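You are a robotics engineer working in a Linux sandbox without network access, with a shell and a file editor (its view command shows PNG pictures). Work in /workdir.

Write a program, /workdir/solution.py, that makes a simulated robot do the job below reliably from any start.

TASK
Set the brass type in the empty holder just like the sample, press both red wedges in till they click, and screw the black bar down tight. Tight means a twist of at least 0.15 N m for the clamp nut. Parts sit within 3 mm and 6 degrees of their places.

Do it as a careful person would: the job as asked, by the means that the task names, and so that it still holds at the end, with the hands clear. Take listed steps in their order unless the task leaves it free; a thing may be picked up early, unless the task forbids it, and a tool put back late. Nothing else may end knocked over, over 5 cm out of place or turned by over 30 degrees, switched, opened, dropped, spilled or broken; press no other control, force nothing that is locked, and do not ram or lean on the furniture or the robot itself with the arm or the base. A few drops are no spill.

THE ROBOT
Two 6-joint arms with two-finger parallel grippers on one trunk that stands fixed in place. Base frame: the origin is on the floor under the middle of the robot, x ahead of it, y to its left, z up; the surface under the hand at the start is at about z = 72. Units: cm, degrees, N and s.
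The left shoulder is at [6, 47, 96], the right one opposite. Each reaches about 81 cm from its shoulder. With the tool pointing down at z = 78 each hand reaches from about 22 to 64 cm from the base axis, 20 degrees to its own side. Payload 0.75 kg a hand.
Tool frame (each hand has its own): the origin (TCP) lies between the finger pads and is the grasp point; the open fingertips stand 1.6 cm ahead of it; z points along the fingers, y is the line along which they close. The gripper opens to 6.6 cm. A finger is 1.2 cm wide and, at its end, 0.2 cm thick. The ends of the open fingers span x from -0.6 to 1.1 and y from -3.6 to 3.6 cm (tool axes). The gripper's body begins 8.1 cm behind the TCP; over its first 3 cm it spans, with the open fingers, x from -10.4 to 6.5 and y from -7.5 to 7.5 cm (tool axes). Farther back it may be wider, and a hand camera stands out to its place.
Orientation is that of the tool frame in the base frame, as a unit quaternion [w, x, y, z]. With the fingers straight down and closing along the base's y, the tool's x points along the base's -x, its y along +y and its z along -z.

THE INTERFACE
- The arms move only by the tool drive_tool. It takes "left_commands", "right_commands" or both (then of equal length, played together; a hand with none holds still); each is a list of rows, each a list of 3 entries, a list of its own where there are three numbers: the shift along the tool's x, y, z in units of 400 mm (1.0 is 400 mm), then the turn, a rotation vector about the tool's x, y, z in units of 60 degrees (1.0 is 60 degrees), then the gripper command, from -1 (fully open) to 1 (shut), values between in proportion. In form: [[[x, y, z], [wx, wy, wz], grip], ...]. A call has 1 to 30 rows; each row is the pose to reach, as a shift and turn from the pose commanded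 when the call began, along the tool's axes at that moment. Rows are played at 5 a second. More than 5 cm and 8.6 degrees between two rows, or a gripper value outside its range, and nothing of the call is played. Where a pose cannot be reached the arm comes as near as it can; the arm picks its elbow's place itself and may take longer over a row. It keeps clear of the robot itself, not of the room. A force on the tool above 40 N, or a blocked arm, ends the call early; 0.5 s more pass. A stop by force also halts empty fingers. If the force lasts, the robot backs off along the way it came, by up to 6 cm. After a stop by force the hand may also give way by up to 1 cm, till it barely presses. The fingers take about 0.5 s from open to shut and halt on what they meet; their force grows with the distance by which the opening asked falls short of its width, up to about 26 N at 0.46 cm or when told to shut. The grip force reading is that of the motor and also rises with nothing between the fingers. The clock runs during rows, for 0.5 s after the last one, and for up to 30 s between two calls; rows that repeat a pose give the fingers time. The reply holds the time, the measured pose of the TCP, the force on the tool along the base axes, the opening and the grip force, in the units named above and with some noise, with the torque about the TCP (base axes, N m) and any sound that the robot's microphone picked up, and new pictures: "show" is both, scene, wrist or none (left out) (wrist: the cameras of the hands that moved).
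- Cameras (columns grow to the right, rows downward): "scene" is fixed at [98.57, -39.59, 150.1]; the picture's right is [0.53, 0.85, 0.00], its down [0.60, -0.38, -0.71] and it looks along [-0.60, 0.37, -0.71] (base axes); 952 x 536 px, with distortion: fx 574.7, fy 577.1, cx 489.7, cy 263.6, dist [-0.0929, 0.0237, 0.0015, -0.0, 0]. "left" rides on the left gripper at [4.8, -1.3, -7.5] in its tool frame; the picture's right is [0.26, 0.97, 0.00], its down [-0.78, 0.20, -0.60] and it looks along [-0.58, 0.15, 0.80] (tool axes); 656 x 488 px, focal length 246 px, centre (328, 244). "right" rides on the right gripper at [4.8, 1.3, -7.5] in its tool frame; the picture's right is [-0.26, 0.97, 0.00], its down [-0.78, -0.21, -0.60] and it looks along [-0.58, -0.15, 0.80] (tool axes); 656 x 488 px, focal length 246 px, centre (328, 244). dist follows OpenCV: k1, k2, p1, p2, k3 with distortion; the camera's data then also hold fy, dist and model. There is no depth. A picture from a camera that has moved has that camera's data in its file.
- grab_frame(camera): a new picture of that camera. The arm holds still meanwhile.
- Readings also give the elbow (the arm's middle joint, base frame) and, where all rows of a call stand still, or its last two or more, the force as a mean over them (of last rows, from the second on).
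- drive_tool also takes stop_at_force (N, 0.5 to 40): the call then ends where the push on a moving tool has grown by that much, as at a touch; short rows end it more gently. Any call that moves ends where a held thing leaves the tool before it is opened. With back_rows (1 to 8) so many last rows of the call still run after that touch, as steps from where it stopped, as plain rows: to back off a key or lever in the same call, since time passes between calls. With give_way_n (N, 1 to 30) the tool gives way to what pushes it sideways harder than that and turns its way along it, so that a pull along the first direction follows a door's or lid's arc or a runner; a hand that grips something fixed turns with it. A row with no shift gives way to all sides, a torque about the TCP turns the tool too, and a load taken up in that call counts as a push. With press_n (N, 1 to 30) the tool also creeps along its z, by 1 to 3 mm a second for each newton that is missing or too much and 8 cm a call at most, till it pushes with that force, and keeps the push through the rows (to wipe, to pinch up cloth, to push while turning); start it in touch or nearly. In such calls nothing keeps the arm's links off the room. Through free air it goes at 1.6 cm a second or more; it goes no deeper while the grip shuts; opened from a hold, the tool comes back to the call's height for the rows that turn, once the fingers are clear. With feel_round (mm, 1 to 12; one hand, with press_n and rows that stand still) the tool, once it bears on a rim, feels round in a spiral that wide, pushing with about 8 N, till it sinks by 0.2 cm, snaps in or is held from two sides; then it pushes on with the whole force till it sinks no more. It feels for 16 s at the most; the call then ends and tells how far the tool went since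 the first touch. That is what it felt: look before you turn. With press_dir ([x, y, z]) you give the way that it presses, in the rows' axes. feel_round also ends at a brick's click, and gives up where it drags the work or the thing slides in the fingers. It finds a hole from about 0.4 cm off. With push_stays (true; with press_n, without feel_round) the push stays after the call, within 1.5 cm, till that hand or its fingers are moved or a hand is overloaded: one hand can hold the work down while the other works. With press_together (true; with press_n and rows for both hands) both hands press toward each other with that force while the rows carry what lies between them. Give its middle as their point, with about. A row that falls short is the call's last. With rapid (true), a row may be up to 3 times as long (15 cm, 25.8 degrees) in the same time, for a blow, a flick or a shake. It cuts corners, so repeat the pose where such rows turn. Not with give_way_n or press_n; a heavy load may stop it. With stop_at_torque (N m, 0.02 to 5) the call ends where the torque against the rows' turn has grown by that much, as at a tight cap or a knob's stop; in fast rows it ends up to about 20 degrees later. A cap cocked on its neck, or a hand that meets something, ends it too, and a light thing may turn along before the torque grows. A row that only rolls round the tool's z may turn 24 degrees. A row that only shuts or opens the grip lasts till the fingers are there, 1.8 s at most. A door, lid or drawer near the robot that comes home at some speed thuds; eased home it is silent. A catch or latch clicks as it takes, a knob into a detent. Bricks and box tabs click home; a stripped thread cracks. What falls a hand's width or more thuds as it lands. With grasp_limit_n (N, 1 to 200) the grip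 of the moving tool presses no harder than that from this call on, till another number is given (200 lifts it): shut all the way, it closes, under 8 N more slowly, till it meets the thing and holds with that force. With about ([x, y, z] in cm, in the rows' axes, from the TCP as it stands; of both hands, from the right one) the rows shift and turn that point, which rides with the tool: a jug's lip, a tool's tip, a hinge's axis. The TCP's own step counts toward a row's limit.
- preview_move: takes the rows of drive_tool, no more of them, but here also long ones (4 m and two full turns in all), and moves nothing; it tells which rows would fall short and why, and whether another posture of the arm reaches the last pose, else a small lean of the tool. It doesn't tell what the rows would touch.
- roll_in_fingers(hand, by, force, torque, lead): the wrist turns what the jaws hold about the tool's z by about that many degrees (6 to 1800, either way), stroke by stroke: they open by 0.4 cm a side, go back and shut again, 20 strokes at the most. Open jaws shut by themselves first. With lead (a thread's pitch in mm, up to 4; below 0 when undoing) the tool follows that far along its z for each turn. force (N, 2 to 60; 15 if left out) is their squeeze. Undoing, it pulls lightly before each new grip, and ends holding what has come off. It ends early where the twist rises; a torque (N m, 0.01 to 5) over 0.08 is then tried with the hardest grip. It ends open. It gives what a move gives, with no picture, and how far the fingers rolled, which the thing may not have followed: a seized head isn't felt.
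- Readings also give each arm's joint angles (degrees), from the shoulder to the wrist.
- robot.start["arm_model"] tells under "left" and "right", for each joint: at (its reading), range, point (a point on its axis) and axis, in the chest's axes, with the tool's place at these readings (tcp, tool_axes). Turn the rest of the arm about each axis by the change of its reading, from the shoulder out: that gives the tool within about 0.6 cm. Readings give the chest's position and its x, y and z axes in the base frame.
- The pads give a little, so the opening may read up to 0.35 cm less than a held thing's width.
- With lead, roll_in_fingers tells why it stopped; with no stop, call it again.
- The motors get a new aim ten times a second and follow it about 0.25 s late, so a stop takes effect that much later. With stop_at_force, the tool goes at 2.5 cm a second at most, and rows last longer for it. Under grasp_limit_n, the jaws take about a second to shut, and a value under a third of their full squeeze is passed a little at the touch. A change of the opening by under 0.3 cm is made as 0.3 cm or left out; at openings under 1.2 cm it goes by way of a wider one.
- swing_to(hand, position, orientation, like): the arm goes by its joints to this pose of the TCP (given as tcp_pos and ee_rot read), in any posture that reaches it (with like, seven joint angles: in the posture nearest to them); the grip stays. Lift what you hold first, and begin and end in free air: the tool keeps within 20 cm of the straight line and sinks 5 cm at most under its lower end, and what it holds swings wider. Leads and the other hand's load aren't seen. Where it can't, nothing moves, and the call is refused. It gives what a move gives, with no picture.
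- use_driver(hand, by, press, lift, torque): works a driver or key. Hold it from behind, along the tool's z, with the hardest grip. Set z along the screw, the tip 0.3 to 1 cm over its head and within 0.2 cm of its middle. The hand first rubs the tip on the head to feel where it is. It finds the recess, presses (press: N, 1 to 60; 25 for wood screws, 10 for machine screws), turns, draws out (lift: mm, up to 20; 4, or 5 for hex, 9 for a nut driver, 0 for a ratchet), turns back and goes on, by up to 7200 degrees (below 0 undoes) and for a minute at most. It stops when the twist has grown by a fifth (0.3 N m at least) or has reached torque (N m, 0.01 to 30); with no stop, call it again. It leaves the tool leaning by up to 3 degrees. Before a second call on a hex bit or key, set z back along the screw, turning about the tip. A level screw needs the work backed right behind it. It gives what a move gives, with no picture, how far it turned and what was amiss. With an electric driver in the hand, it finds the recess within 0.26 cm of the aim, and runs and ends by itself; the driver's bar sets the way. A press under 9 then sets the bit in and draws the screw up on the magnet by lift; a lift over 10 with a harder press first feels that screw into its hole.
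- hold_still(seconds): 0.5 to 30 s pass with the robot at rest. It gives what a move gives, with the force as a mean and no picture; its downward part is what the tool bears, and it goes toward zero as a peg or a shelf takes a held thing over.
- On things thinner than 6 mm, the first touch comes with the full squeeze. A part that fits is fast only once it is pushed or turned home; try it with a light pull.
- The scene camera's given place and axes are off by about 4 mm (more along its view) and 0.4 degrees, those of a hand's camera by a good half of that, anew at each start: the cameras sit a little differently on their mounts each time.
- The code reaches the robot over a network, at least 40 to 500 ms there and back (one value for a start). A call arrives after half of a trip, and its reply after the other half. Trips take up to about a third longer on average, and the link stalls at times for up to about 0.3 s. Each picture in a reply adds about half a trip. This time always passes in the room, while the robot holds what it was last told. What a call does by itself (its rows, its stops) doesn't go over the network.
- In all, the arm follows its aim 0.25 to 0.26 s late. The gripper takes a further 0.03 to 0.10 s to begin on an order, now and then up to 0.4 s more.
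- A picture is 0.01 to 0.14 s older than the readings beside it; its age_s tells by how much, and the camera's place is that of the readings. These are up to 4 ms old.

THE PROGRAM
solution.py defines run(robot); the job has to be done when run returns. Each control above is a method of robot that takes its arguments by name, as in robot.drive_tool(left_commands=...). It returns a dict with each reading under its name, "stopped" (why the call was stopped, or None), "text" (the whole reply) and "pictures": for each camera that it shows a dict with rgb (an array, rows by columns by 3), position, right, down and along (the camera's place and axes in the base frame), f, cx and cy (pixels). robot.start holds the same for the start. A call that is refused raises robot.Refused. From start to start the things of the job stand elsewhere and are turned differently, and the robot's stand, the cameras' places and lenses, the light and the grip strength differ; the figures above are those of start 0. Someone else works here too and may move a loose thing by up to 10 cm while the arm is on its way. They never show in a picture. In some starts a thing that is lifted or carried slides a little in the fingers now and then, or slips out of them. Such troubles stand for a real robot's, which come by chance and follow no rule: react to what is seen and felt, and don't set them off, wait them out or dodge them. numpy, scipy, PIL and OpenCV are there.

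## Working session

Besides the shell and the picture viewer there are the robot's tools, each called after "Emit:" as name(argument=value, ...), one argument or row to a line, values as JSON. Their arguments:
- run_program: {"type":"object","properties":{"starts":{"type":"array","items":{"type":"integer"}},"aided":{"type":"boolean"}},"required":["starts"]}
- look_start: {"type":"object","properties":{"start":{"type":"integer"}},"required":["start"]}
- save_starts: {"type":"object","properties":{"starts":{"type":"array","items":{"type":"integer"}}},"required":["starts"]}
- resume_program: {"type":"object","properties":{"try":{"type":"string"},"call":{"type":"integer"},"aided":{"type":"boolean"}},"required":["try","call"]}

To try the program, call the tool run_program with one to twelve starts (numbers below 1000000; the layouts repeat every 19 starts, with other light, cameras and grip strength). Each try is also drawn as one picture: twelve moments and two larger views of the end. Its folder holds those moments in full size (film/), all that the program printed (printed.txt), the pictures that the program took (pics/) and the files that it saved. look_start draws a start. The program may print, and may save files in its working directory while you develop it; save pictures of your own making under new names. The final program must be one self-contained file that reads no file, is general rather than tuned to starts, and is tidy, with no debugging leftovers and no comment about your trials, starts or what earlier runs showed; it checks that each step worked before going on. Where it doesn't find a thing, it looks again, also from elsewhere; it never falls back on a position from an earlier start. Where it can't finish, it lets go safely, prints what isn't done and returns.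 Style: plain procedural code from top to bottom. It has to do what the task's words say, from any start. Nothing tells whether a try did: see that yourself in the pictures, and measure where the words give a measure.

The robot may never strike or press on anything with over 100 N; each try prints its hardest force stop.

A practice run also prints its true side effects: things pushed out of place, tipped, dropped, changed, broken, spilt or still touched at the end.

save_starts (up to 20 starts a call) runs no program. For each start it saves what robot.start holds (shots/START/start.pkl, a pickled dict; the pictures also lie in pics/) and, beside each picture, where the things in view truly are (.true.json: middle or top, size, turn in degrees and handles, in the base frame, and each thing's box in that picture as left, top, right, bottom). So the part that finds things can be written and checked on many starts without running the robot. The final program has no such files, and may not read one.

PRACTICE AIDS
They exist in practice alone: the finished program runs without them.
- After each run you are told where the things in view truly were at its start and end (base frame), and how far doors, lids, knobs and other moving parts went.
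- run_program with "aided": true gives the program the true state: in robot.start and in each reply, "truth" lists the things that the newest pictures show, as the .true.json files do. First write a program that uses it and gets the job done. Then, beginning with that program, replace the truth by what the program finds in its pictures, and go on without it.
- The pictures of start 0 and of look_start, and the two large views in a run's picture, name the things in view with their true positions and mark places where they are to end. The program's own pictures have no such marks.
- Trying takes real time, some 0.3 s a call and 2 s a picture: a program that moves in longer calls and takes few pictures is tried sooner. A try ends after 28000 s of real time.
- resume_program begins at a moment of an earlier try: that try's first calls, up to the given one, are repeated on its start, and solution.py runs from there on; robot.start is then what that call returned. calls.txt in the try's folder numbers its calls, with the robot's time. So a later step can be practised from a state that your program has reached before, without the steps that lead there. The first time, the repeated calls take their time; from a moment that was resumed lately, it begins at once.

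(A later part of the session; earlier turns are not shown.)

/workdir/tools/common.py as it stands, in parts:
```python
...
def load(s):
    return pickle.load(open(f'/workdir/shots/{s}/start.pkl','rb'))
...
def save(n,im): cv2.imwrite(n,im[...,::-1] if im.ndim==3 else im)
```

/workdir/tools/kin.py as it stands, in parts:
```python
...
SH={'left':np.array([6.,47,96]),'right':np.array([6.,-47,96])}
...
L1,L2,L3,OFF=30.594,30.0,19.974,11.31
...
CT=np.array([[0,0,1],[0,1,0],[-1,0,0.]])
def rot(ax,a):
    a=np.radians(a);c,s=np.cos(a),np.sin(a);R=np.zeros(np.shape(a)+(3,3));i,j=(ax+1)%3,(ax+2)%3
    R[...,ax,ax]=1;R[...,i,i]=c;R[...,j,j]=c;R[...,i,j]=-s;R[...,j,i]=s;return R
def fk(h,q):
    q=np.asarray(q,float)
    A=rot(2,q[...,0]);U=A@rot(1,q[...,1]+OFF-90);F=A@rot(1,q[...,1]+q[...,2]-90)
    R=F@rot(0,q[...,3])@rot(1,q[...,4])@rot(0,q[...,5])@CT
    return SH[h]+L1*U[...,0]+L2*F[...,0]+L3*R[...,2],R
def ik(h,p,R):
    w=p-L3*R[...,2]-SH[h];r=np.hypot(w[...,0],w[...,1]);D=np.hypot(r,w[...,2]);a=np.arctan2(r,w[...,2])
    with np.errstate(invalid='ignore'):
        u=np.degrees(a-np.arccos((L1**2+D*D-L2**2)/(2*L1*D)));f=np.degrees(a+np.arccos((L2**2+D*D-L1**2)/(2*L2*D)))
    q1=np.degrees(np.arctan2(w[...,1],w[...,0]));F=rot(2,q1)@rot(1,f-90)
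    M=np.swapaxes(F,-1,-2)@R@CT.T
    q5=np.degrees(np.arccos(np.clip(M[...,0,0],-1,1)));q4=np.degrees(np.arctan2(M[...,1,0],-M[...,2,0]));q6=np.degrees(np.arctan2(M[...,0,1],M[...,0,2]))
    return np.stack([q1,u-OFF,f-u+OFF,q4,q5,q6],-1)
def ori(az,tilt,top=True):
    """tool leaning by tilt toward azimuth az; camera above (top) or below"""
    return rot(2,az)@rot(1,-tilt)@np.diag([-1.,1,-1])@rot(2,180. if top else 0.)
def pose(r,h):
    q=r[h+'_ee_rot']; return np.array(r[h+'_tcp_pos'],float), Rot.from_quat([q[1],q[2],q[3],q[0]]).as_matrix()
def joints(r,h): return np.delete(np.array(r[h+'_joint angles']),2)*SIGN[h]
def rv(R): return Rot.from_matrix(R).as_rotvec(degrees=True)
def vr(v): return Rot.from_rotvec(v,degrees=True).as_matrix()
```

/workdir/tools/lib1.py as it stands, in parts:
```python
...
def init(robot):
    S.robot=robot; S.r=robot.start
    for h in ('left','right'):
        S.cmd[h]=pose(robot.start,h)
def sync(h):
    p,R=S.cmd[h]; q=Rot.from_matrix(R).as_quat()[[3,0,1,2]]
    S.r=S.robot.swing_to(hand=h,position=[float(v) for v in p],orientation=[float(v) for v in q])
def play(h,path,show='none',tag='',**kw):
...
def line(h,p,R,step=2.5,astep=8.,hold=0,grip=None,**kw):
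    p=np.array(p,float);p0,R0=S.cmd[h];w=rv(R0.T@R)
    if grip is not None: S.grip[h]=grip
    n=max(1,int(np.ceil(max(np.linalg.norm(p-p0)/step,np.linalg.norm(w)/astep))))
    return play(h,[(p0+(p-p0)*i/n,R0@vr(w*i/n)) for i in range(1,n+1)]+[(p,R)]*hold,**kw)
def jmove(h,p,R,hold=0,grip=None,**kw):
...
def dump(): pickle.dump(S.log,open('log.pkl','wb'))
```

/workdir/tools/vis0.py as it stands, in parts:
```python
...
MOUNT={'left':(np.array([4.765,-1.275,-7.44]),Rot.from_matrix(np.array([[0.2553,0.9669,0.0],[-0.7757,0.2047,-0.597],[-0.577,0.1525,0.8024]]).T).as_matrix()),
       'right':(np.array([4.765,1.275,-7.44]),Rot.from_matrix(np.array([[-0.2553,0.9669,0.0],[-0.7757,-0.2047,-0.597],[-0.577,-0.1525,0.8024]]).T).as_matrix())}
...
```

View /workdir/v/m.png

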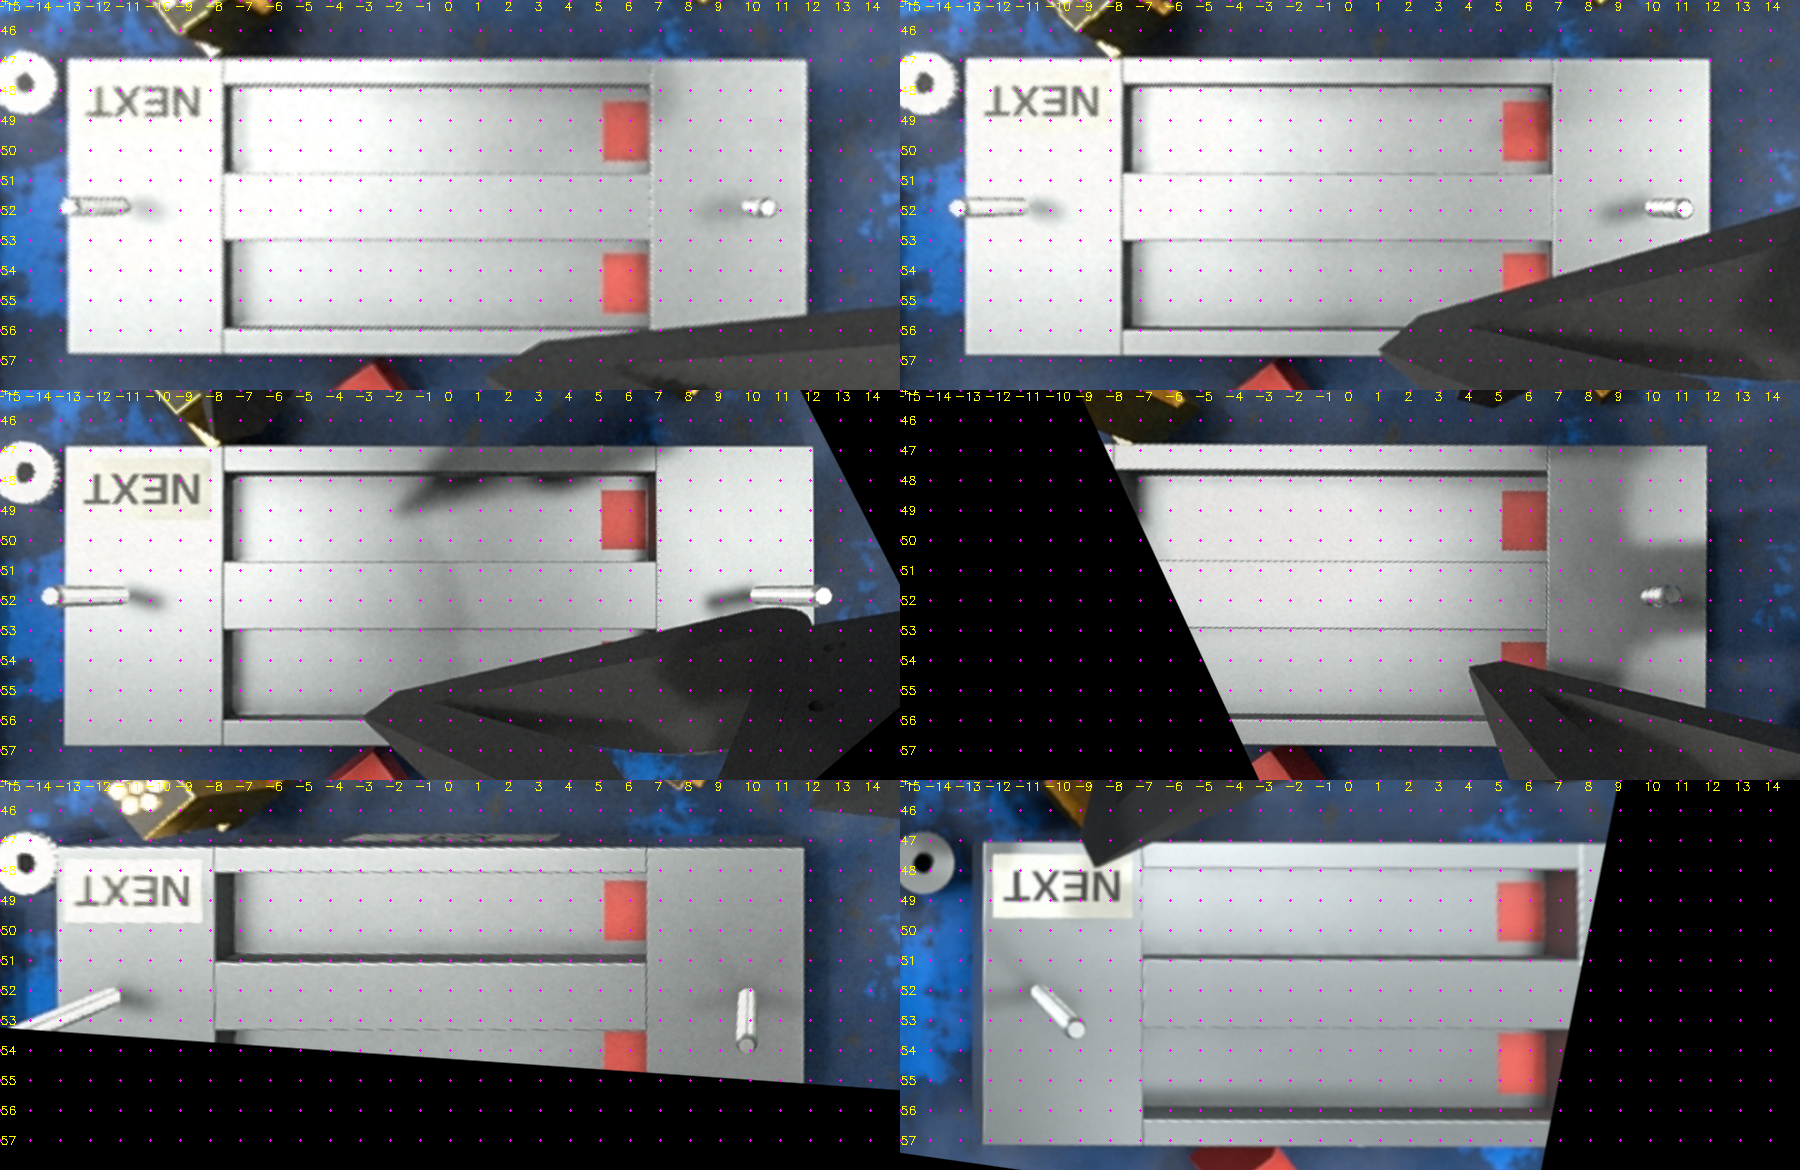

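```bash
cd /workdir
python3 tools/g.py
```

```text
n 2847 med 0.09 {'X': 51.881, 'Y': -0.323, 'w': 4.809, 'l': 12.047, 'top': 73.832, 'floor': 73.192, 'xi': 1.079, 'xo': 4.001, 'y0': -6.976, 'y1': 6.974, 'mx': 2.54, 'mw': 1.001, 'm0': 5.404, 'm1': 6.901}
2 [-0.   -0.   -0.02] [ 0.01 -0.    0.04]
3 [-0.   -0.   -0.03] [0.02 0.01 0.06]
4 [0.04 0.   0.02] [ 0.07 -0.04 -0.01]
5 [0.02 0.04 0.02] [ 0.06 -0.05  0.18]
9 [-0.    0.    0.05] [-0.03 -0.01  0.02]
11 [-0.02 -0.01 -0.01] [-0.    0.06  0.03]
12 [-0.01 -0.01 -0.01] [ 0.03  0.05 -0.1 ]
14 [-0.02 -0.    0.02] [-0.06 -0.03 -0.01]
15 [-0.01 -0.02 -0.01] [-0.06  0.06 -0.  ]
53 [ 0.01  0.   -0.02] [-0.02  0.12  0.08]
29 [-0.01  0.01 -0.01] [-0.03  0.08  0.11]
43 [ 0.02 -0.    0.01] [ 0.08 -0.03 -0.07]
47 [-0. -0. -0.] [-0.    0.    0.02]
20 [-0.01 -0.01 -0.  ] [-0.02  0.03 -0.04]
```

View /workdir/v/m.png

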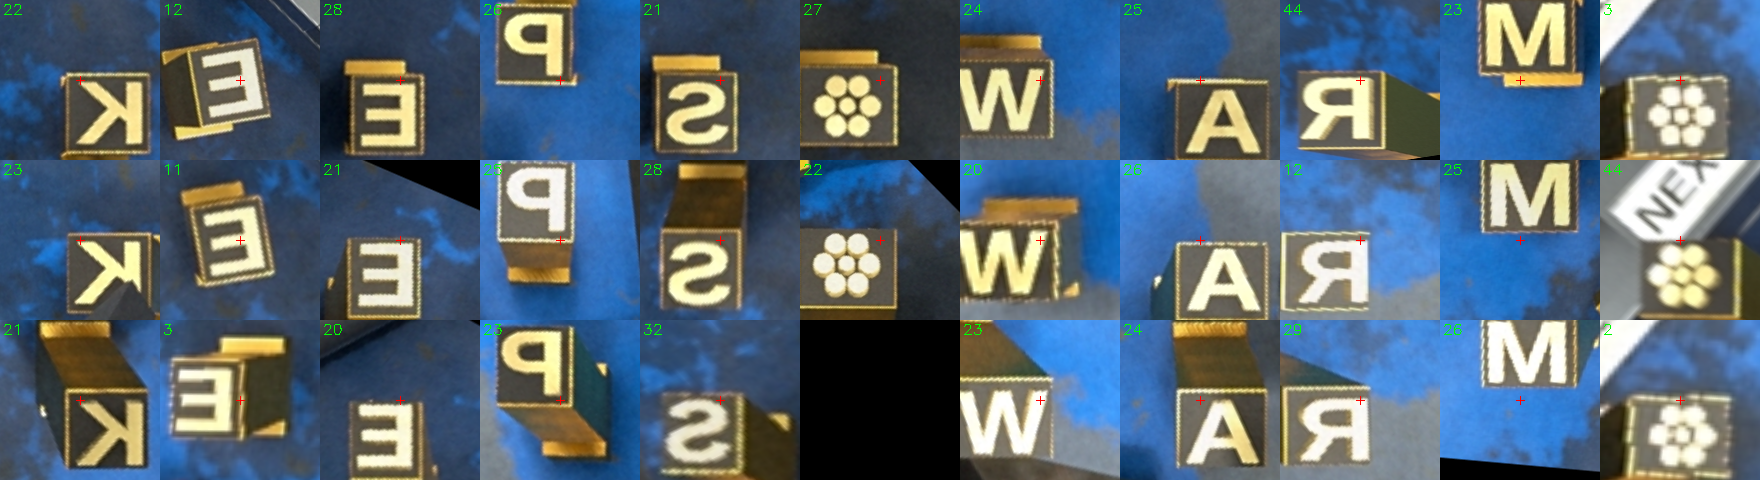

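```bash
cd /workdir; cat > tools/i.py <<'E'
from mv import *
L=pickle.load(open('runs/004_start0/log.pkl','rb'));K=pickle.load(open('v/cams4b.pkl','rb'))
def axes(h,q):
    A=rot(2,q[0]);U=A@rot(1,q[1]+OFF-90);F=A@rot(1,q[1]+q[2]-90);F4=F@rot(0,q[3]);F5=F4@rot(1,q[4]);R=F5@rot(0,q[5])@CT
    e=SH[h]+L1*U[:,0];w=e+L2*F[:,0];return np.array([SH[h],SH[h],e,w,w,w]),np.array([A[:,2],A[:,1],A[:,1],F[:,0],F4[:,1],F5[:,0]]),e,w,R
def grav(h,q):
    P,A,e,w,R=axes(h,q);ms=[(.8,(SH[h]+e)/2+[0,0,5],1),(.75,(e+w)/2,2),(.9,w+9*R[:,2]-.8*R[:,0],5)]
    return np.array([sum(m*9.81*np.cross((c-P[j])/100,[0,0,-1])@A[j] for m,c,l in ms if j<=l) for j in range(6)])
for h in ('left','right'):
  ids=[i for i in K if L[i]['hand']==h and i not in (31,32,33,34,35,45,55)]
  Q=[ik(h,*pose(L[i],h)) for i in ids];TG=[grav(h,q) for q in Q]
  for mode in (0,1,2):
    def res(x,pr=True):
        o=[]
        for i,q,g in zip(ids,Q,TG):
            p,R=fk(h,q+x[:6]+(mode>0)*x[18:24]*g+(mode>1)*x[24:30]*np.tanh(g/.05));B=vr(x[9:12]);p=B@(p-[50,0,72])+[50,0,72]+x[6:9];R=B@R
            c,Rc=MOUNT[h];kc=p+R@(c+x[12:15]);kR=R@vr(x[15:18])@Rc;k=K[i];d=10*k.R[:,2]
            o.append(np.r_[(kc+10*kR[:,2]-k.c-d)/.05,rv(kR@k.R.T)/.15])
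        return np.r_[np.ravel(o),x/np.r_[[3]*6,[1]*3,[.3]*3,[.15]*3,[.2]*3,[.1,.2,.3,2,2,2],[1]*6]] if pr else np.array(o)*np.r_[[.05]*3,[.15]*3]
    x=least_squares(res,np.zeros(30),loss='soft_l1').x;r=res(x,False)
    print(h,mode,'off',x[:6].round(1),'base',x[6:12].round(2),'mount',x[12:18].round(2),'flex',x[18:24].round(2),'play',x[24:].round(2),'\n   rms',r.std(0).round(2))
  for i,q,g,e in zip(ids,Q,TG,r): print(i,e.round(2),g.round(1)[1:])
E
python3 tools/i.py
```

```text
left 0 off [ 1.3 -0.2 -0.5 -4.   0.1  1.3] base [-1.04  1.12 -0.03 -0.07  0.65  0.01] mount [ 0.01  0.09 -0.13 -0.07 -0.23 -0.01] flex [0. 0. 0. 0. 0. 0.] play [0. 0. 0. 0. 0. 0.] 
   rms [0.07 0.06 0.07 0.32 0.44 0.16]
left 1 off [ 1.2 -0.6 -0.1 -4.   0.4  1.1] base [-1.07  1.24 -0.29 -0.02  0.65  0.01] mount [ 0.03  0.1  -0.22  0.02 -0.37 -0.01] flex [ 0.    0.05 -0.27 -0.55 -0.09  0.22] play [0. 0. 0. 0. 0. 0.] 
   rms [0.06 0.05 0.05 0.28 0.46 0.15]
left 2 off [ 1.2 -0.5 -0.1 -4.   0.4  1.1] base [-1.08  1.25 -0.3  -0.    0.67  0.01] mount [ 0.02  0.1  -0.2   0.03 -0.38 -0.01] flex [ 0.    0.05 -0.28 -0.58  0.29  0.12] play [-0.   -0.06 -0.01  0.01 -0.09  0.72] 
   rms [0.06 0.05 0.05 0.27 0.47 0.14]
2 [-0.    0.03  0.07 -0.12 -0.2  -0.03] [8.8 3.9 0.2 0.3 0. ]
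3 [ 0.01  0.01  0.02 -0.03 -0.07 -0.06] [9.1 3.8 0.1 0.3 0. ]
4 [-0.02  0.02  0.04  0.13  0.4  -0.15] [9.5 3.8 0.1 0.3 0. ]
5 [-0.03  0.07 -0.04 -0.41  0.13  0.01] [9.1 3.5 0.3 0.  0. ]
7 [-0.05 -0.07  0.02  0.38  0.23  0.4 ] [ 8.7  3.3 -0.   0.2  0. ]
8 [-0.04 -0.04  0.01  0.29 -0.13  0.04] [ 8.6  3.2 -0.   0.1  0. ]
9 [-0.05  0.06  0.01 -0.15 -0.38 -0.05] [8.7 3.4 0.1 0.1 0. ]
11 [ 0.04 -0.03  0.04  0.13 -0.23 -0.1 ] [ 7.5  3.2 -0.1  0.2 -0. ]
12 [ 0.07  0.02  0.05  0.1   0.46 -0.15] [ 7.4  2.8 -0.1  0.1  0. ]
14 [-0.07  0.06 -0.04 -0.03 -0.22 -0.13] [ 8.1  3.1  0.3 -0.1 -0. ]
15 [-0.03  0.03 -0.01  0.16  0.07  0.1 ] [ 8.1  2.9  0.3 -0.2 -0. ]
16 [ 0.04  0.03 -0.01 -0.06  0.64 -0.13] [7.7 3.  0.  0.1 0. ]
18 [ 0.05 -0.06 -0.02 -0.5   1.45  0.33] [ 8.1  3.1 -0.1  0.   0. ]
20 [ 0.15 -0.02  0.04 -0.    0.08  0.04] [ 6.   2.8  0.2 -0.   0. ]
21 [ 0.06 -0.01 -0.01  0.16  0.41 -0.06] [ 7.5  2.9  0.2 -0.   0. ]
22 [ 0.04 -0.01  0.    0.02  0.05  0.09] [ 6.8  2.5  0.2 -0.1  0. ]
23 [-0.01  0.   -0.04 -0.23 -0.23  0.03] [ 5.9  2.1  0.2 -0.2  0. ]
24 [ 0.01 -0.06  0.14  0.68  0.43 -0.  ] [ 5.5  2.   0.1 -0.2  0. ]
25 [-0.08 -0.13 -0.12  0.68 -0.71  0.12] [ 5.1  1.7  0.1 -0.2  0. ]
26 [ 0.03 -0.02  0.05 -0.24  0.06  0.17] [ 5.3  1.8  0.2 -0.2  0. ]
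27 [ 0.03 -0.   -0.    0.1   0.12  0.07] [ 8.5  3.2  0.3 -0.   0. ]
28 [ 0.03  0.1  -0.02 -0.05 -0.01  0.14] [8.8 3.4 0.2 0.1 0. ]
29 [ 0.01  0.03 -0.03 -0.05 -0.04 -0.09] [7.9 3.  0.1 0.1 0. ]
36 [-0.09  0.01 -0.05 -0.24 -0.82 -0.12] [6.4 3.5 0.  0.1 0. ]
37 [-0.13 -0.07 -0.07  0.12 -0.84 -0.05] [6.4 3.5 0.  0.1 0. ]
right 0 off [ 0.2  0.1 -0.4 -0.7 -2.4  0.4] base [-1.77  0.61  0.05 -0.03  0.16 -0.1 ] mount [-0.02  0.13  0.06  0.03  0.19 -0.01] flex [0. 0. 0. 0. 0. 0.] play [0. 0. 0. 0. 0. 0.] 
   rms [0.05 0.04 0.08 0.37 0.27 0.31]
right 1 off [ 0.1  1.  -0.7 -0.7 -2.4  0.3] base [-1.85  0.64  0.22 -0.01  0.13 -0.11] mount [-0.02  0.13  0.07  0.05  0.19 -0.01] flex [-0.   -0.08  0.05 -0.04  0.37  0.08] play [0. 0. 0. 0. 0. 0.] 
   rms [0.04 0.04 0.07 0.36 0.27 0.32]
right 2 off [ 0.1  1.  -0.8 -0.6 -2.4  0.2] base [-1.85  0.65  0.21 -0.05  0.1  -0.11] mount [-0.03  0.13  0.09  0.05  0.16 -0.02] flex [ 0.   -0.1   0.12 -0.65  1.1   0.09] play [-0.    0.11 -0.09  0.1  -0.18  0.47] 
   rms [0.04 0.03 0.07 0.36 0.26 0.32]
43 [ 0.05 -0.05 -0.18  1.02  0.04  0.8 ] [ 8.2  3.3 -0.1  0.3  0. ]
44 [-0.    0.05  0.03 -0.27 -0.06 -0.07] [ 7.8  3.2  0.1  0.3 -0. ]
46 [ 0.03  0.03 -0.02 -0.13  0.16 -0.07] [ 7.2  3.4 -0.2  0.1 -0. ]
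47 [-0.04  0.03  0.03 -0.05 -0.19  0.03] [ 7.4  3.1 -0.2  0.  -0. ]
49 [ 0.02 -0.01 -0.    0.01 -0.03  0.36] [ 7.   2.7 -0.2 -0.   0. ]
50 [ 0.02  0.    0.01  0.09  0.2  -0.32] [ 5.8  2.1 -0.1 -0.1  0. ]
51 [-0.07 -0.03 -0.01  0.11 -0.69 -0.03] [ 6.2  2.3 -0.1 -0.   0. ]
53 [-0.03 -0.02  0.02  0.04 -0.   -0.02] [7.6 2.9 0.1 0.1 0. ]
```

```bash
cd /workdir
cat tools/kin.py tools/lib1.py > solution.py; cat >> solution.py <<'E'
def qgo(h,q,hold=0,tag=''):
    r=play(h,[fk(h,q)]*(1+hold),tag=tag);r['qc']=q
def run(robot):
    init(robot)
    sync('left');sync('right')
    jmove('right',(30,-35,92),ori(0,0,False))
    for h,p,R in (('left',(50,12,85),ori(0,35)),('right',(45,-20,85),ori(90,25))):
        jmove(h,p,R,hold=3)
        q0=ik(h,np.array(p,float),R);amp=np.array([1.6,2.4,2.4,4,4,4])
        seq=list(np.arange(0,1,.125))+list(np.arange(1,-1,-.125))+list(np.arange(-1,.5,.125))
        for s in seq: qgo(h,q0+amp*s*np.array([1,-1,1,1,1,1]),tag='ramp')
        for s in (1,-1,1,-1):
            for n in range(3): qgo(h,q0+amp*s*.7*np.array([1,-1,1,1,1,1]),tag='step')
    dump()
E
```

```text
(no output)
```

Emit:
run_program(
  starts=[0,1,2,3],
)

```text
start 0: the program crashed; ended at 43 s after 44 calls; force stops 0; side effects: none; picture: runs/005_start0/film.png
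truly, at the start (base frame, cm): letter k type middle [48.8, 33.0, 73.6], turned 175.0 degrees; letter e type middle [43.9, 7.5, 73.6], turned -46.0 degrees; letter e type middle [57.2, 16.9, 73.6], turned -118.0 degrees; letter p type middle [40.0, 40.9, 73.6], turned -3.0 degrees; letter s type middle [50.9, 22.5, 73.6], turned -107.0 degrees; flower type middle [59.9, 33.1, 73.6], turned -96.0 degrees; letter w type middle [38.1, 25.3, 73.6], turned -77.0 degrees; letter a type middle [37.9, 35.3, 73.6], turned -175.0 degrees; letter r type middle [39.3, -3.6, 73.6], turned -93.0 degrees; letter m type middle [43.2, 33.4, 73.6], turned 43.0 degrees; flower type middle [45.6, -8.7, 73.6], turned -139.0 degrees; clamp bar middle [43.8, -34.2, 73.2], turned -87.0 degrees; red wedge middle [59.2, -3.5, 72.8], turned 127.0 degrees; clamp nut middle [48.4, -14.9, 72.7], turned 118.0 degrees; red wedge middle [38.9, 6.7, 72.8], turned -28.0 degrees; clamp nut middle [38.0, -29.5, 72.7], turned -86.0 degrees
truly, at the end (base frame, cm): letter k type middle [48.8, 33.0, 73.6], turned 175.0 degrees; letter e type middle [43.9, 7.5, 73.6], turned -46.0 degrees; letter e type middle [57.2, 16.9, 73.6], turned -118.0 degrees; letter p type middle [40.0, 40.9, 73.6], turned -3.0 degrees; letter s type middle [50.9, 22.5, 73.6], turned -107.0 degrees; flower type middle [59.9, 33.1, 73.6], turned -96.0 degrees; letter w type middle [38.1, 25.3, 73.6], turned -77.0 degrees; letter a type middle [37.9, 35.3, 73.6], turned -175.0 degrees; letter r type middle [39.3, -3.6, 73.6], turned -93.0 degrees; letter m type middle [43.2, 33.4, 73.6], turned 43.0 degrees; flower type middle [45.6, -8.7, 73.6], turned -139.0 degrees; clamp bar middle [43.8, -34.2, 73.2], turned -87.0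 degrees; red wedge middle [59.2, -3.5, 72.8], turned 127.0 degrees; clamp nut middle [48.4, -14.9, 72.7], turned 118.0 degrees; red wedge middle [38.9, 6.7, 72.8], turned -28.0 degrees; clamp nut middle [38.0, -29.5, 72.7], turned -86.0 degrees
 [49.49  9.85 84.27] err [-0.52  0.   -1.48] dq [-0.3  1.5  0.  -0.3 -0.1 -0.3] F [0.1, -0.7, -0.1] w 6.59 0.0
30 ramp left t34.3 rt0.6 [49.59 10.27 84.41] err [-0.43 -0.02 -1.62] dq [-0.3  1.8 -0.2 -0.3 -0.1 -0.1] F [0.9, -1.7, -1.0] w 6.59 0.0
31 ramp left t35.1 rt0.6 [49.7  10.7  84.56] err [-0.64  0.23 -2.15] dq [-0.2  2.1  0.2 -0.3 -0.  -0.1] F [1.4, -1.9, -1.2] w 6.59 0.1
32 ramp left t35.9 rt0.5 [49.8  11.14 84.7 ] err [-0.64  0.14 -2.13] dq [-0.3  2.1  0.2  0.  -0.1 -0.5] F [1.9, -2.4, -1.6] w 6.59 0.0
33 ramp left t36.8 rt0.7 [49.9  11.57 84.85] err [-0.53  0.19 -2.01] dq [-0.2  2.   0.1 -0.3 -0.1  0.3] F [2.0, -3.1, -0.9] w 6.59 0.0
34 ramp left t37.7 rt0.7 [50. 12. 85.] err [-0.54  0.06 -2.03] dq [-0.3  2.1  0.2  0.2 -0.4 -0.2] F [1.7, -1.2, -1.4] w 6.59 0.1
35 ramp left t38.5 rt1.2 [50.1  12.43 85.15] err [-0.55  0.22 -2.06] dq [-0.2  2.1  0.1 -0.1  0.1 -0.5] F [2.2, -2.3, -1.2] w 6.59 0.1
36 ramp left t39.3 rt0.6 [50.19 12.87 85.31] err [-0.49  0.22 -2.07] dq [-0.1  2.1  0.  -0.4 -0.   0.2] F [1.6, -2.5, -1.9] w 6.59 0.0
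37 ramp left t40.1 rt0.6 [50.28 13.3  85.47] err [-0.42  0.13 -1.95] dq [-0.1  2.1 -0.1 -0.3 -0.2 -0.2] F [2.9, -2.6, -1.4] w 6.59 0.1
38 step left t41.0 rt0.5 [50.51 14.43 85.89] err [-0.51  0.06 -1.88] dq [-0.2  1.9 -0.  -0.5 -0.  -0.4] F [1.9, -1.3, -1.8] w 6.59 0.1
39 step left t41.8 rt0.6 [50.51 14.43 85.89] err [-0.5   0.09 -1.85] dq [-0.2  1.9 -0.  -0.5 -0.  -0.3] F [1.5, -1.4, -1.7] w 6.59 0.0
40 step left t42.6 rt0.7 [50.51 14.43 85.89] err [-0.5   0.1  -1.84] dq [-0.2  1.8  0.1 -0.5 -0.  -0.3] F [2.5, -2.2, -1.5] w 6.59 0.0
Traceback (most recent call last):
  File "solution.py", line 84, in run
    for n in range(3): qgo(h,q0+amp*s*.7*np.array([1,-1,1,1,1,1]),tag='step')
                       ~~~^^^^^^^^^^^^^^^^^^^^^^^^^^^^^^^^^^^^^^^^^^^^^^^^^^^
  File "solution.py", line 73, in qgo
    r=play(h,[fk(h,q)]*(1+hold),tag=tag);r['qc']=q
  File "solution.py", line 47, in play
    r=S.robot.drive_tool(**{h+'_commands':rows},show='none' if path else show,**kw)
Refused: row 1 steps farther than a row can; nothing moved

start 1: the program crashed; ended at 56 s after 44 calls; force stops 0; side effects: none; picture: runs/005_start1/film.png
truly, at the start (base frame, cm): letter k type middle [38.2, 29.0, 73.6], turned 27.0 degrees; letter e type middle [55.3, 38.6, 73.6], turned -100.0 degrees; letter e type middle [42.8, 12.6, 73.6], turned -177.0 degrees; letter p type middle [55.8, 33.7, 73.6], turned 156.0 degrees; letter s type middle [42.9, 27.2, 73.6], turned 11.0 degrees; flower type middle [44.3, 36.4, 73.6], turned 82.0 degrees; letter w type middle [39.0, 2.7, 73.6], turned -70.0 degrees; letter a type middle [47.2, 15.8, 73.6], turned 137.0 degrees; letter r type middle [48.9, 39.0, 73.6], turned 88.0 degrees; letter m type middle [47.7, 27.1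, 73.6], turned -2.0 degrees; flower type middle [35.7, 18.2, 73.6], turned 4.0 degrees; clamp bar middle [41.5, -31.4, 73.2], turned -92.0 degrees; red wedge middle [34.5, -11.2, 72.8], turned 21.0 degrees; clamp nut middle [32.1, -4.1, 72.7], turned 33.0 degrees; red wedge middle [37.8, 11.8, 72.8], turned 44.0 degrees; clamp nut middle [36.5, -6.5, 72.7], turned 23.0 degrees
truly, at the end (base frame, cm): letter k type middle [38.2, 29.0, 73.6], turned 27.0 degrees; letter e type middle [55.3, 38.6, 73.6], turned -100.0 degrees; letter e type middle [42.8, 12.6, 73.6], turned -177.0 degrees; letter p type middle [55.8, 33.7, 73.6], turned 156.0 degrees; letter s type middle [42.9, 27.2, 73.6], turned 11.0 degrees; flower type middle [44.3, 36.4, 73.6], turned 82.0 degrees; letter w type middle [39.0, 2.7, 73.6], turned -70.0 degrees; letter a type middle [47.2, 15.8, 73.6], turned 137.0 degrees; letter r type middle [48.9, 39.0, 73.6], turned 88.0 degrees; letter m type middle [47.7, 27.1, 73.6], turned -2.0 degrees; flower type middle [35.7, 18.2, 73.6], turned 4.0 degrees; clamp bar middle [41.5, -31.4, 73.2], turned -92.0 degrees; red wedge middle [34.5, -11.2, 72.8], turned 21.0 degrees; clamp nut middle [32.1, -4.1, 72.7], turned 33.0 degrees; red wedge middle [37.8, 11.8, 72.8], turned 44.0 degrees; clamp nut middle [36.5, -6.5, 72.7], turned 23.0 degrees
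.8 [49.49  9.85 84.27] err [-0.57  0.   -1.46] dq [-0.4  1.5 -0.1 -0.5  0.3 -0.2] F [0.8, -1.6, -0.4] w 6.59 0.0
30 ramp left t43.8 rt0.9 [49.59 10.27 84.41] err [-0.53 -0.08 -1.68] dq [-0.4  1.8 -0.1 -0.2 -0.1 -0.4] F [1.7, -2.4, -0.2] w 6.59 0.1
31 ramp left t44.9 rt0.8 [49.7  10.7  84.56] err [-0.51  0.03 -1.85] dq [-0.4  2.1 -0.4 -0.2  0.4 -0.4] F [0.8, -1.9, 0.1] w 6.59 0.1
32 ramp left t46.0 rt1.6 [49.8  11.14 84.7 ] err [-0.54  0.04 -1.96] dq [-0.3  2.1 -0.1 -0.2 -0.1 -0.5] F [1.9, -3.1, -0.1] w 6.59 0.0
33 ramp left t47.1 rt0.8 [49.9  11.57 84.85] err [-0.55  0.06 -1.93] dq [-0.3  2.1 -0.1 -0.5 -0.   0.1] F [2.1, -2.5, 0.1] w 6.59 0.0
34 ramp left t48.3 rt0.8 [50. 12. 85.] err [-0.57  0.07 -1.9 ] dq [-0.3  2.1 -0.2 -0.5  0.2 -0.3] F [1.5, -3.7, -1.4] w 6.59 0.1
35 ramp left t49.4 rt0.7 [50.1  12.43 85.15] err [-0.57  0.1  -1.99] dq [-0.3  2.1 -0.1 -0.4  0.2 -0. ] F [2.0, -3.0, -1.3] w 6.59 0.1
36 ramp left t50.5 rt0.8 [50.19 12.87 85.31] err [-0.49  0.07 -1.99] dq [-0.2  2.2 -0.3 -0.7  0.2 -0.1] F [1.5, -1.7, -2.8] w 6.59 0.0
37 ramp left t51.6 rt1.5 [50.28 13.3  85.47] err [-0.66  0.1  -1.98] dq [-0.3  2.   0.1 -0.5  0.1 -0.2] F [1.5, -1.7, -0.8] w 6.59 0.1
38 step left t52.7 rt0.8 [50.51 14.43 85.89] err [-0.56  0.09 -1.89] dq [-0.2  1.8  0.2 -0.6 -0.1 -0.1] F [2.6, -2.9, -1.5] w 6.59 0.0
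39 step left t53.8 rt0.6 [50.51 14.43 85.89] err [-0.57  0.12 -1.89] dq [-0.2  1.8  0.2 -0.6 -0.1 -0. ] F [2.2, -1.8, -0.6] w 6.59 0.0
40 step left t54.9 rt0.8 [50.51 14.43 85.89] err [-0.57  0.14 -1.88] dq [-0.2  1.8  0.3 -0.6 -0.1 -0. ] F [2.2, -2.0, -0.8] w 6.59 0.1
Traceback (most recent call last):
  File "solution.py", line 84, in run
    for n in range(3): qgo(h,q0+amp*s*.7*np.array([1,-1,1,1,1,1]),tag='step')
                       ~~~^^^^^^^^^^^^^^^^^^^^^^^^^^^^^^^^^^^^^^^^^^^^^^^^^^^
  File "solution.py", line 73, in qgo
    r=play(h,[fk(h,q)]*(1+hold),tag=tag);r['qc']=q
  File "solution.py", line 47, in play
    r=S.robot.drive_tool(**{h+'_commands':rows},show='none' if path else show,**kw)
Refused: row 1 steps farther than a row can; nothing moved

start 2: the program crashed; ended at 45 s after 44 calls; force stops 0; side effects: none; picture: runs/005_start2/film.png
truly, at the start (base frame, cm): letter k type middle [44.3, -1.4, 73.6], turned 20.0 degrees; letter e type middle [58.9, -9.1, 73.6], turned -6.0 degrees; letter e type middle [47.5, 38.2, 73.6], turned 112.0 degrees; letter p type middle [48.7, 31.8, 73.6], turned 126.0 degrees; letter s type middle [42.6, -14.4, 73.6], turned 73.0 degrees; flower type middle [51.4, 25.2, 73.6], turned 57.0 degrees; letter w type middle [47.4, 13.5, 73.6], turned -177.0 degrees; letter a type middle [56.1, 32.5, 73.6], turned -6.0 degrees; letter r type middle [41.7, 11.7, 73.6], turned 102.0 degrees; letter m type middle [58.0, 13.4, 73.6], turned -116.0 degrees; flower type middle [39.5, 4.4, 73.6], turned -26.0 degrees; clamp bar middle [43.8, -30.8, 73.2], turned -88.0 degrees; red wedge middle [41.7, 20.7, 72.8], turned -152.0 degrees; clamp nut middle [38.3, -24.4, 72.7], turned 167.0 degrees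; red wedge middle [42.9, 28.8, 72.8], turned 18.0 degrees; clamp nut middle [48.2, -14.8, 72.7], turned -86.0 degrees
truly, at the end (base frame, cm): letter k type middle [44.3, -1.4, 73.6], turned 20.0 degrees; letter e type middle [58.9, -9.1, 73.6], turned -6.0 degrees; letter e type middle [47.5, 38.2, 73.6], turned 112.0 degrees; letter p type middle [48.7, 31.8, 73.6], turned 126.0 degrees; letter s type middle [42.6, -14.4, 73.6], turned 73.0 degrees; flower type middle [51.4, 25.2, 73.6], turned 57.0 degrees; letter w type middle [47.4, 13.5, 73.6], turned -177.0 degrees; letter a type middle [56.1, 32.5, 73.6], turned -6.0 degrees; letter r type middle [41.7, 11.7, 73.6], turned 102.0 degrees; letter m type middle [58.0, 13.4, 73.6], turned -116.0 degrees; flower type middle [39.5, 4.4, 73.6], turned -26.0 degrees; clamp bar middle [43.8, -30.8, 73.2], turned -88.0 degrees; red wedge middle [41.7, 20.7, 72.8], turned -152.0 degrees; clamp nut middle [38.3, -24.4, 72.7], turned 167.0 degrees; red wedge middle [42.9, 28.8, 72.8], turned 18.0 degrees; clamp nut middle [48.2, -14.8, 72.7], turned -86.0 degrees
 t35.0 rt0.6 [49.49  9.85 84.27] err [-0.49  0.04 -1.59] dq [-0.3  1.6  0.  -0.2 -0.  -0.2] F [1.6, -1.1, -0.7] w 6.6 0.1
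30 ramp left t35.9 rt0.7 [49.59 10.27 84.41] err [-0.47  0.11 -1.74] dq [-0.3  1.9 -0.2 -0.1  0.2 -0.2] F [1.0, -1.8, -0.9] w 6.6 0.1
31 ramp left t36.8 rt1.0 [49.7  10.7  84.56] err [-0.5   0.06 -2.04] dq [-0.3  2.2 -0.2 -0.3 -0.1 -0.2] F [2.1, -1.6, -1.3] w 6.6 0.1
32 ramp left t37.7 rt1.3 [49.8  11.14 84.7 ] err [-0.57 -0.01 -2.07] dq [-0.4  2.2 -0.2 -0.3 -0.  -0.6] F [2.0, -2.8, -0.5] w 6.6 0.0
33 ramp left t38.5 rt0.7 [49.9  11.57 84.85] err [-0.57 -0.02 -2.08] dq [-0.4  2.2 -0.1 -0.2 -0.2 -0.5] F [2.3, -3.4, -1.2] w 6.6 0.1
34 ramp left t39.4 rt0.7 [50. 12. 85.] err [-0.55  0.08 -2.11] dq [-0.2  2.2  0.2 -0.1 -0.4 -0.2] F [0.9, -1.9, -0.9] w 6.6 0.1
35 ramp left t40.3 rt0.7 [50.1  12.43 85.15] err [-0.57 -0.01 -1.99] dq [-0.4  2.2 -0.1 -0.3 -0.1 -0.2] F [1.7, -3.0, -0.9] w 6.6 0.1
36 ramp left t41.2 rt0.6 [50.19 12.87 85.31] err [-0.47  0.05 -1.97] dq [-0.3  2.1 -0.1 -0.1 -0.1 -0.5] F [1.4, -2.6, -0.8] w 6.6 0.0
37 ramp left t42.0 rt0.6 [50.28 13.3  85.47] err [-0.56  0.11 -2.01] dq [-0.2  2.   0.3 -0.1 -0.4 -0.2] F [1.1, -1.7, -1.3] w 6.6 0.1
38 step left t43.0 rt1.5 [50.51 14.43 85.89] err [-0.51  0.02 -1.9 ] dq [-0.3  1.9  0.2 -0.1 -0.3 -0.4] F [2.0, -1.9, -0.6] w 6.6 0.1
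39 step left t43.9 rt0.6 [50.51 14.43 85.89] err [-0.57  0.12 -1.93] dq [-0.2  1.9  0.2 -0.3 -0.  -0.1] F [1.4, -1.6, -1.7] w 6.6 0.2
40 step left t44.8 rt0.7 [50.51 14.43 85.89] err [-0.57  0.13 -1.91] dq [-0.2  1.9  0.2 -0.3 -0.  -0.1] F [1.0, -0.9, -0.3] w 6.6 0.0
Traceback (most recent call last):
  File "solution.py", line 84, in run
    for n in range(3): qgo(h,q0+amp*s*.7*np.array([1,-1,1,1,1,1]),tag='step')
                       ~~~^^^^^^^^^^^^^^^^^^^^^^^^^^^^^^^^^^^^^^^^^^^^^^^^^^^
  File "solution.py", line 73, in qgo
    r=play(h,[fk(h,q)]*(1+hold),tag=tag);r['qc']=q
  File "solution.py", line 47, in play
    r=S.robot.drive_tool(**{h+'_commands':rows},show='none' if path else show,**kw)
Refused: row 1 steps farther than a row can; nothing moved

start 3: the program crashed; ended at 51 s after 44 calls; force stops 0; side effects: none; picture: runs/005_start3/film.png
truly, at the start (base frame, cm): letter k type middle [47.2, -6.5, 73.6], turned -32.0 degrees; letter e type middle [45.5, -1.2, 73.6], turned 123.0 degrees; letter e type middle [46.1, 28.8, 73.6], turned -161.0 degrees; letter p type middle [41.9, 22.2, 73.6], turned -179.0 degrees; letter s type middle [50.7, 24.7, 73.6], turned 175.0 degrees; flower type middle [58.2, 16.1, 73.6], turned -18.0 degrees; letter w type middle [57.1, 32.5, 73.6], turned 178.0 degrees; letter a type middle [63.9, 17.3, 73.6], turned -30.0 degrees; letter r type middle [58.9, 21.6, 73.6], turned -71.0 degrees; letter m type middle [48.9, 33.8, 73.6], turned 38.0 degrees; flower type middle [47.4, 6.4, 73.6], turned -66.0 degrees; clamp bar middle [49.6, -33.4, 73.2], turned -87.0 degrees; red wedge middle [57.9, 10.7, 72.8], turned 41.0 degrees; clamp nut middle [45.6, -14.2, 72.7], turned 94.0 degrees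; red wedge middle [45.3, 11.1, 72.8], turned -165.0 degrees; clamp nut middle [44.8, -30.7, 72.7], turned -20.0 degrees
truly, at the end (base frame, cm): letter k type middle [47.2, -6.5, 73.6], turned -32.0 degrees; letter e type middle [45.5, -1.2, 73.6], turned 123.0 degrees; letter e type middle [46.1, 28.8, 73.6], turned -161.0 degrees; letter p type middle [41.9, 22.2, 73.6], turned -179.0 degrees; letter s type middle [50.7, 24.7, 73.6], turned 175.0 degrees; flower type middle [58.2, 16.1, 73.6], turned -18.0 degrees; letter w type middle [57.1, 32.5, 73.6], turned 178.0 degrees; letter a type middle [63.9, 17.3, 73.6], turned -30.0 degrees; letter r type middle [58.9, 21.6, 73.6], turned -71.0 degrees; letter m type middle [48.9, 33.8, 73.6], turned 38.0 degrees; flower type middle [47.4, 6.4, 73.6], turned -66.0 degrees; clamp bar middle [49.6, -33.4, 73.2], turned -87.0 degrees; red wedge middle [57.9, 10.7, 72.8], turned 41.0 degrees; clamp nut middle [45.6, -14.2, 72.7], turned 94.0 degrees; red wedge middle [45.3, 11.1, 72.8], turned -165.0 degrees; clamp nut middle [44.8, -30.7, 72.7], turned -20.0 degrees
 t39.5 rt0.6 [49.49  9.85 84.27] err [-0.54  0.05 -1.56] dq [-0.3  1.5  0.2 -0.3 -0.2 -0.3] F [2.0, -1.9, -0.2] w 6.6 0.2
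30 ramp left t40.5 rt0.6 [49.59 10.27 84.41] err [-0.51  0.08 -1.67] dq [-0.4  1.8 -0.1  0.   0.2 -0.7] F [1.5, -1.6, -1.5] w 6.6 0.0
31 ramp left t41.6 rt0.8 [49.7  10.7  84.56] err [-0.57  0.13 -2.01] dq [-0.3  2.1  0.  -0.4 -0.  -0.1] F [1.5, -1.7, -0.6] w 6.6 0.1
32 ramp left t42.7 rt1.6 [49.8  11.14 84.7 ] err [-0.59  0.07 -2.02] dq [-0.3  2.1  0.1 -0.2 -0.2 -0.2] F [1.4, -1.6, -0.5] w 6.6 0.1
33 ramp left t43.7 rt1.0 [49.9  11.57 84.85] err [-0.57  0.06 -2.05] dq [-0.4  2.3 -0.2 -0.2  0.2 -0.4] F [1.8, -2.4, -1.4] w 6.6 0.0
34 ramp left t44.7 rt0.8 [50. 12. 85.] err [-0.62  0.01 -2.06] dq [-0.4  2.2 -0.1 -0.1  0.1 -0.2] F [1.5, -1.7, -1.1] w 6.6 0.0
35 ramp left t45.7 rt0.8 [50.1  12.43 85.15] err [-0.56 -0.02 -1.98] dq [-0.4  2.2 -0.2 -0.1  0.2 -0.4] F [1.7, -2.1, -0.9] w 6.6 0.1
36 ramp left t46.8 rt1.2 [50.19 12.87 85.31] err [-0.53  0.1  -2.02] dq [-0.2  2.2 -0.3 -0.6  0.3  0.1] F [2.2, -3.0, -0.7] w 6.6 0.0
37 ramp left t47.8 rt1.5 [50.28 13.3  85.47] err [-0.59  0.04 -2.04] dq [-0.4  2.3 -0.3 -0.3  0.5 -0.3] F [2.3, -2.3, -1.6] w 6.6 0.2
38 step left t48.8 rt1.3 [50.51 14.43 85.89] err [-0.45 -0.09 -1.97] dq [-0.3  2.2 -0.4 -0.7  0.2 -0.2] F [1.4, -2.2, -1.1] w 6.6 0.0
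39 step left t49.8 rt0.8 [50.51 14.43 85.89] err [-0.46 -0.06 -1.94] dq [-0.3  2.2 -0.4 -0.7  0.3 -0.1] F [2.8, -1.9, -2.3] w 6.6 0.1
40 step left t50.8 rt0.8 [50.51 14.43 85.89] err [-0.46 -0.05 -1.93] dq [-0.3  2.2 -0.3 -0.7  0.3 -0.1] F [2.0, -1.7, -0.6] w 6.6 0.1
Traceback (most recent call last):
  File "solution.py", line 84, in run
    for n in range(3): qgo(h,q0+amp*s*.7*np.array([1,-1,1,1,1,1]),tag='step')
                       ~~~^^^^^^^^^^^^^^^^^^^^^^^^^^^^^^^^^^^^^^^^^^^^^^^^^^^
  File "solution.py", line 73, in qgo
    r=play(h,[fk(h,q)]*(1+hold),tag=tag);r['qc']=q
  File "solution.py", line 47, in play
    r=S.robot.drive_tool(**{h+'_commands':rows},show='none' if path else show,**kw)
Refused: row 1 steps farther than a row can; nothing moved
```

```bash
cd /workdir; ls runs; cat > tools/j.py <<'E'
from mv import *
import glob
im=np.full((4*220,12*160,3),255,np.uint8)
for n,d in enumerate(sorted(glob.glob('runs/*/log.pkl'))[-4:]):
    L=pickle.load(open(d,'rb'))
    for a,h in enumerate(('left','right')):
        Rs=[r for r in L if r['hand']==h and 'qc' in r];qc=np.array([r['qc'] for r in Rs]);qm=np.array([joints(r,h) for r in Rs]);amp=np.array([1.6,2.4,2.4,4,4,4])
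        e=qm-qc;print(d[5:15],h,'end+',e[8].round(1),'end-',e[24].round(1),'step',e[39].round(1),e[41].round(1),e[42].round(1),e[44].round(1))
        for j in range(6):
            P=np.c_[(a*6+j)*160+80+(qc[:,j]-qc[0,j])/amp[j]*70,n*220+110-(qm[:,j]-qc[0,j])/amp[j]*70].astype(np.int32)
            cv2.line(im,((a*6+j)*160+10,n*220+180),((a*6+j)*160+150,n*220+40),(200,200,200))
            cv2.polylines(im,[P[:36]],False,(0,0,255),1)
            for u in P[:36]: cv2.circle(im,tuple(u),2,(0,0,255),-1)
            for u in P[36:]: cv2.circle(im,tuple(u),2,(255,0,0),-1)
save('v/m.png',im)
E
python3 tools/j.py
```

```text
002_start1
003_start0
004_start0
005_start0
005_start1
005_start2
005_start3Traceback (most recent call last):
  File "/workdir/tools/j.py", line 7, in <module>
    Rs=[r for r in L if r['hand']==h and 'qc' in r];qc=np.array([r['qc'] for r in Rs]);qm=np.array([joints(r,h) for r in Rs]);amp=np.array([1.6,2.4,2.4,4,4,4])
                        ~^^^^^^^^
KeyError: 'hand'
```

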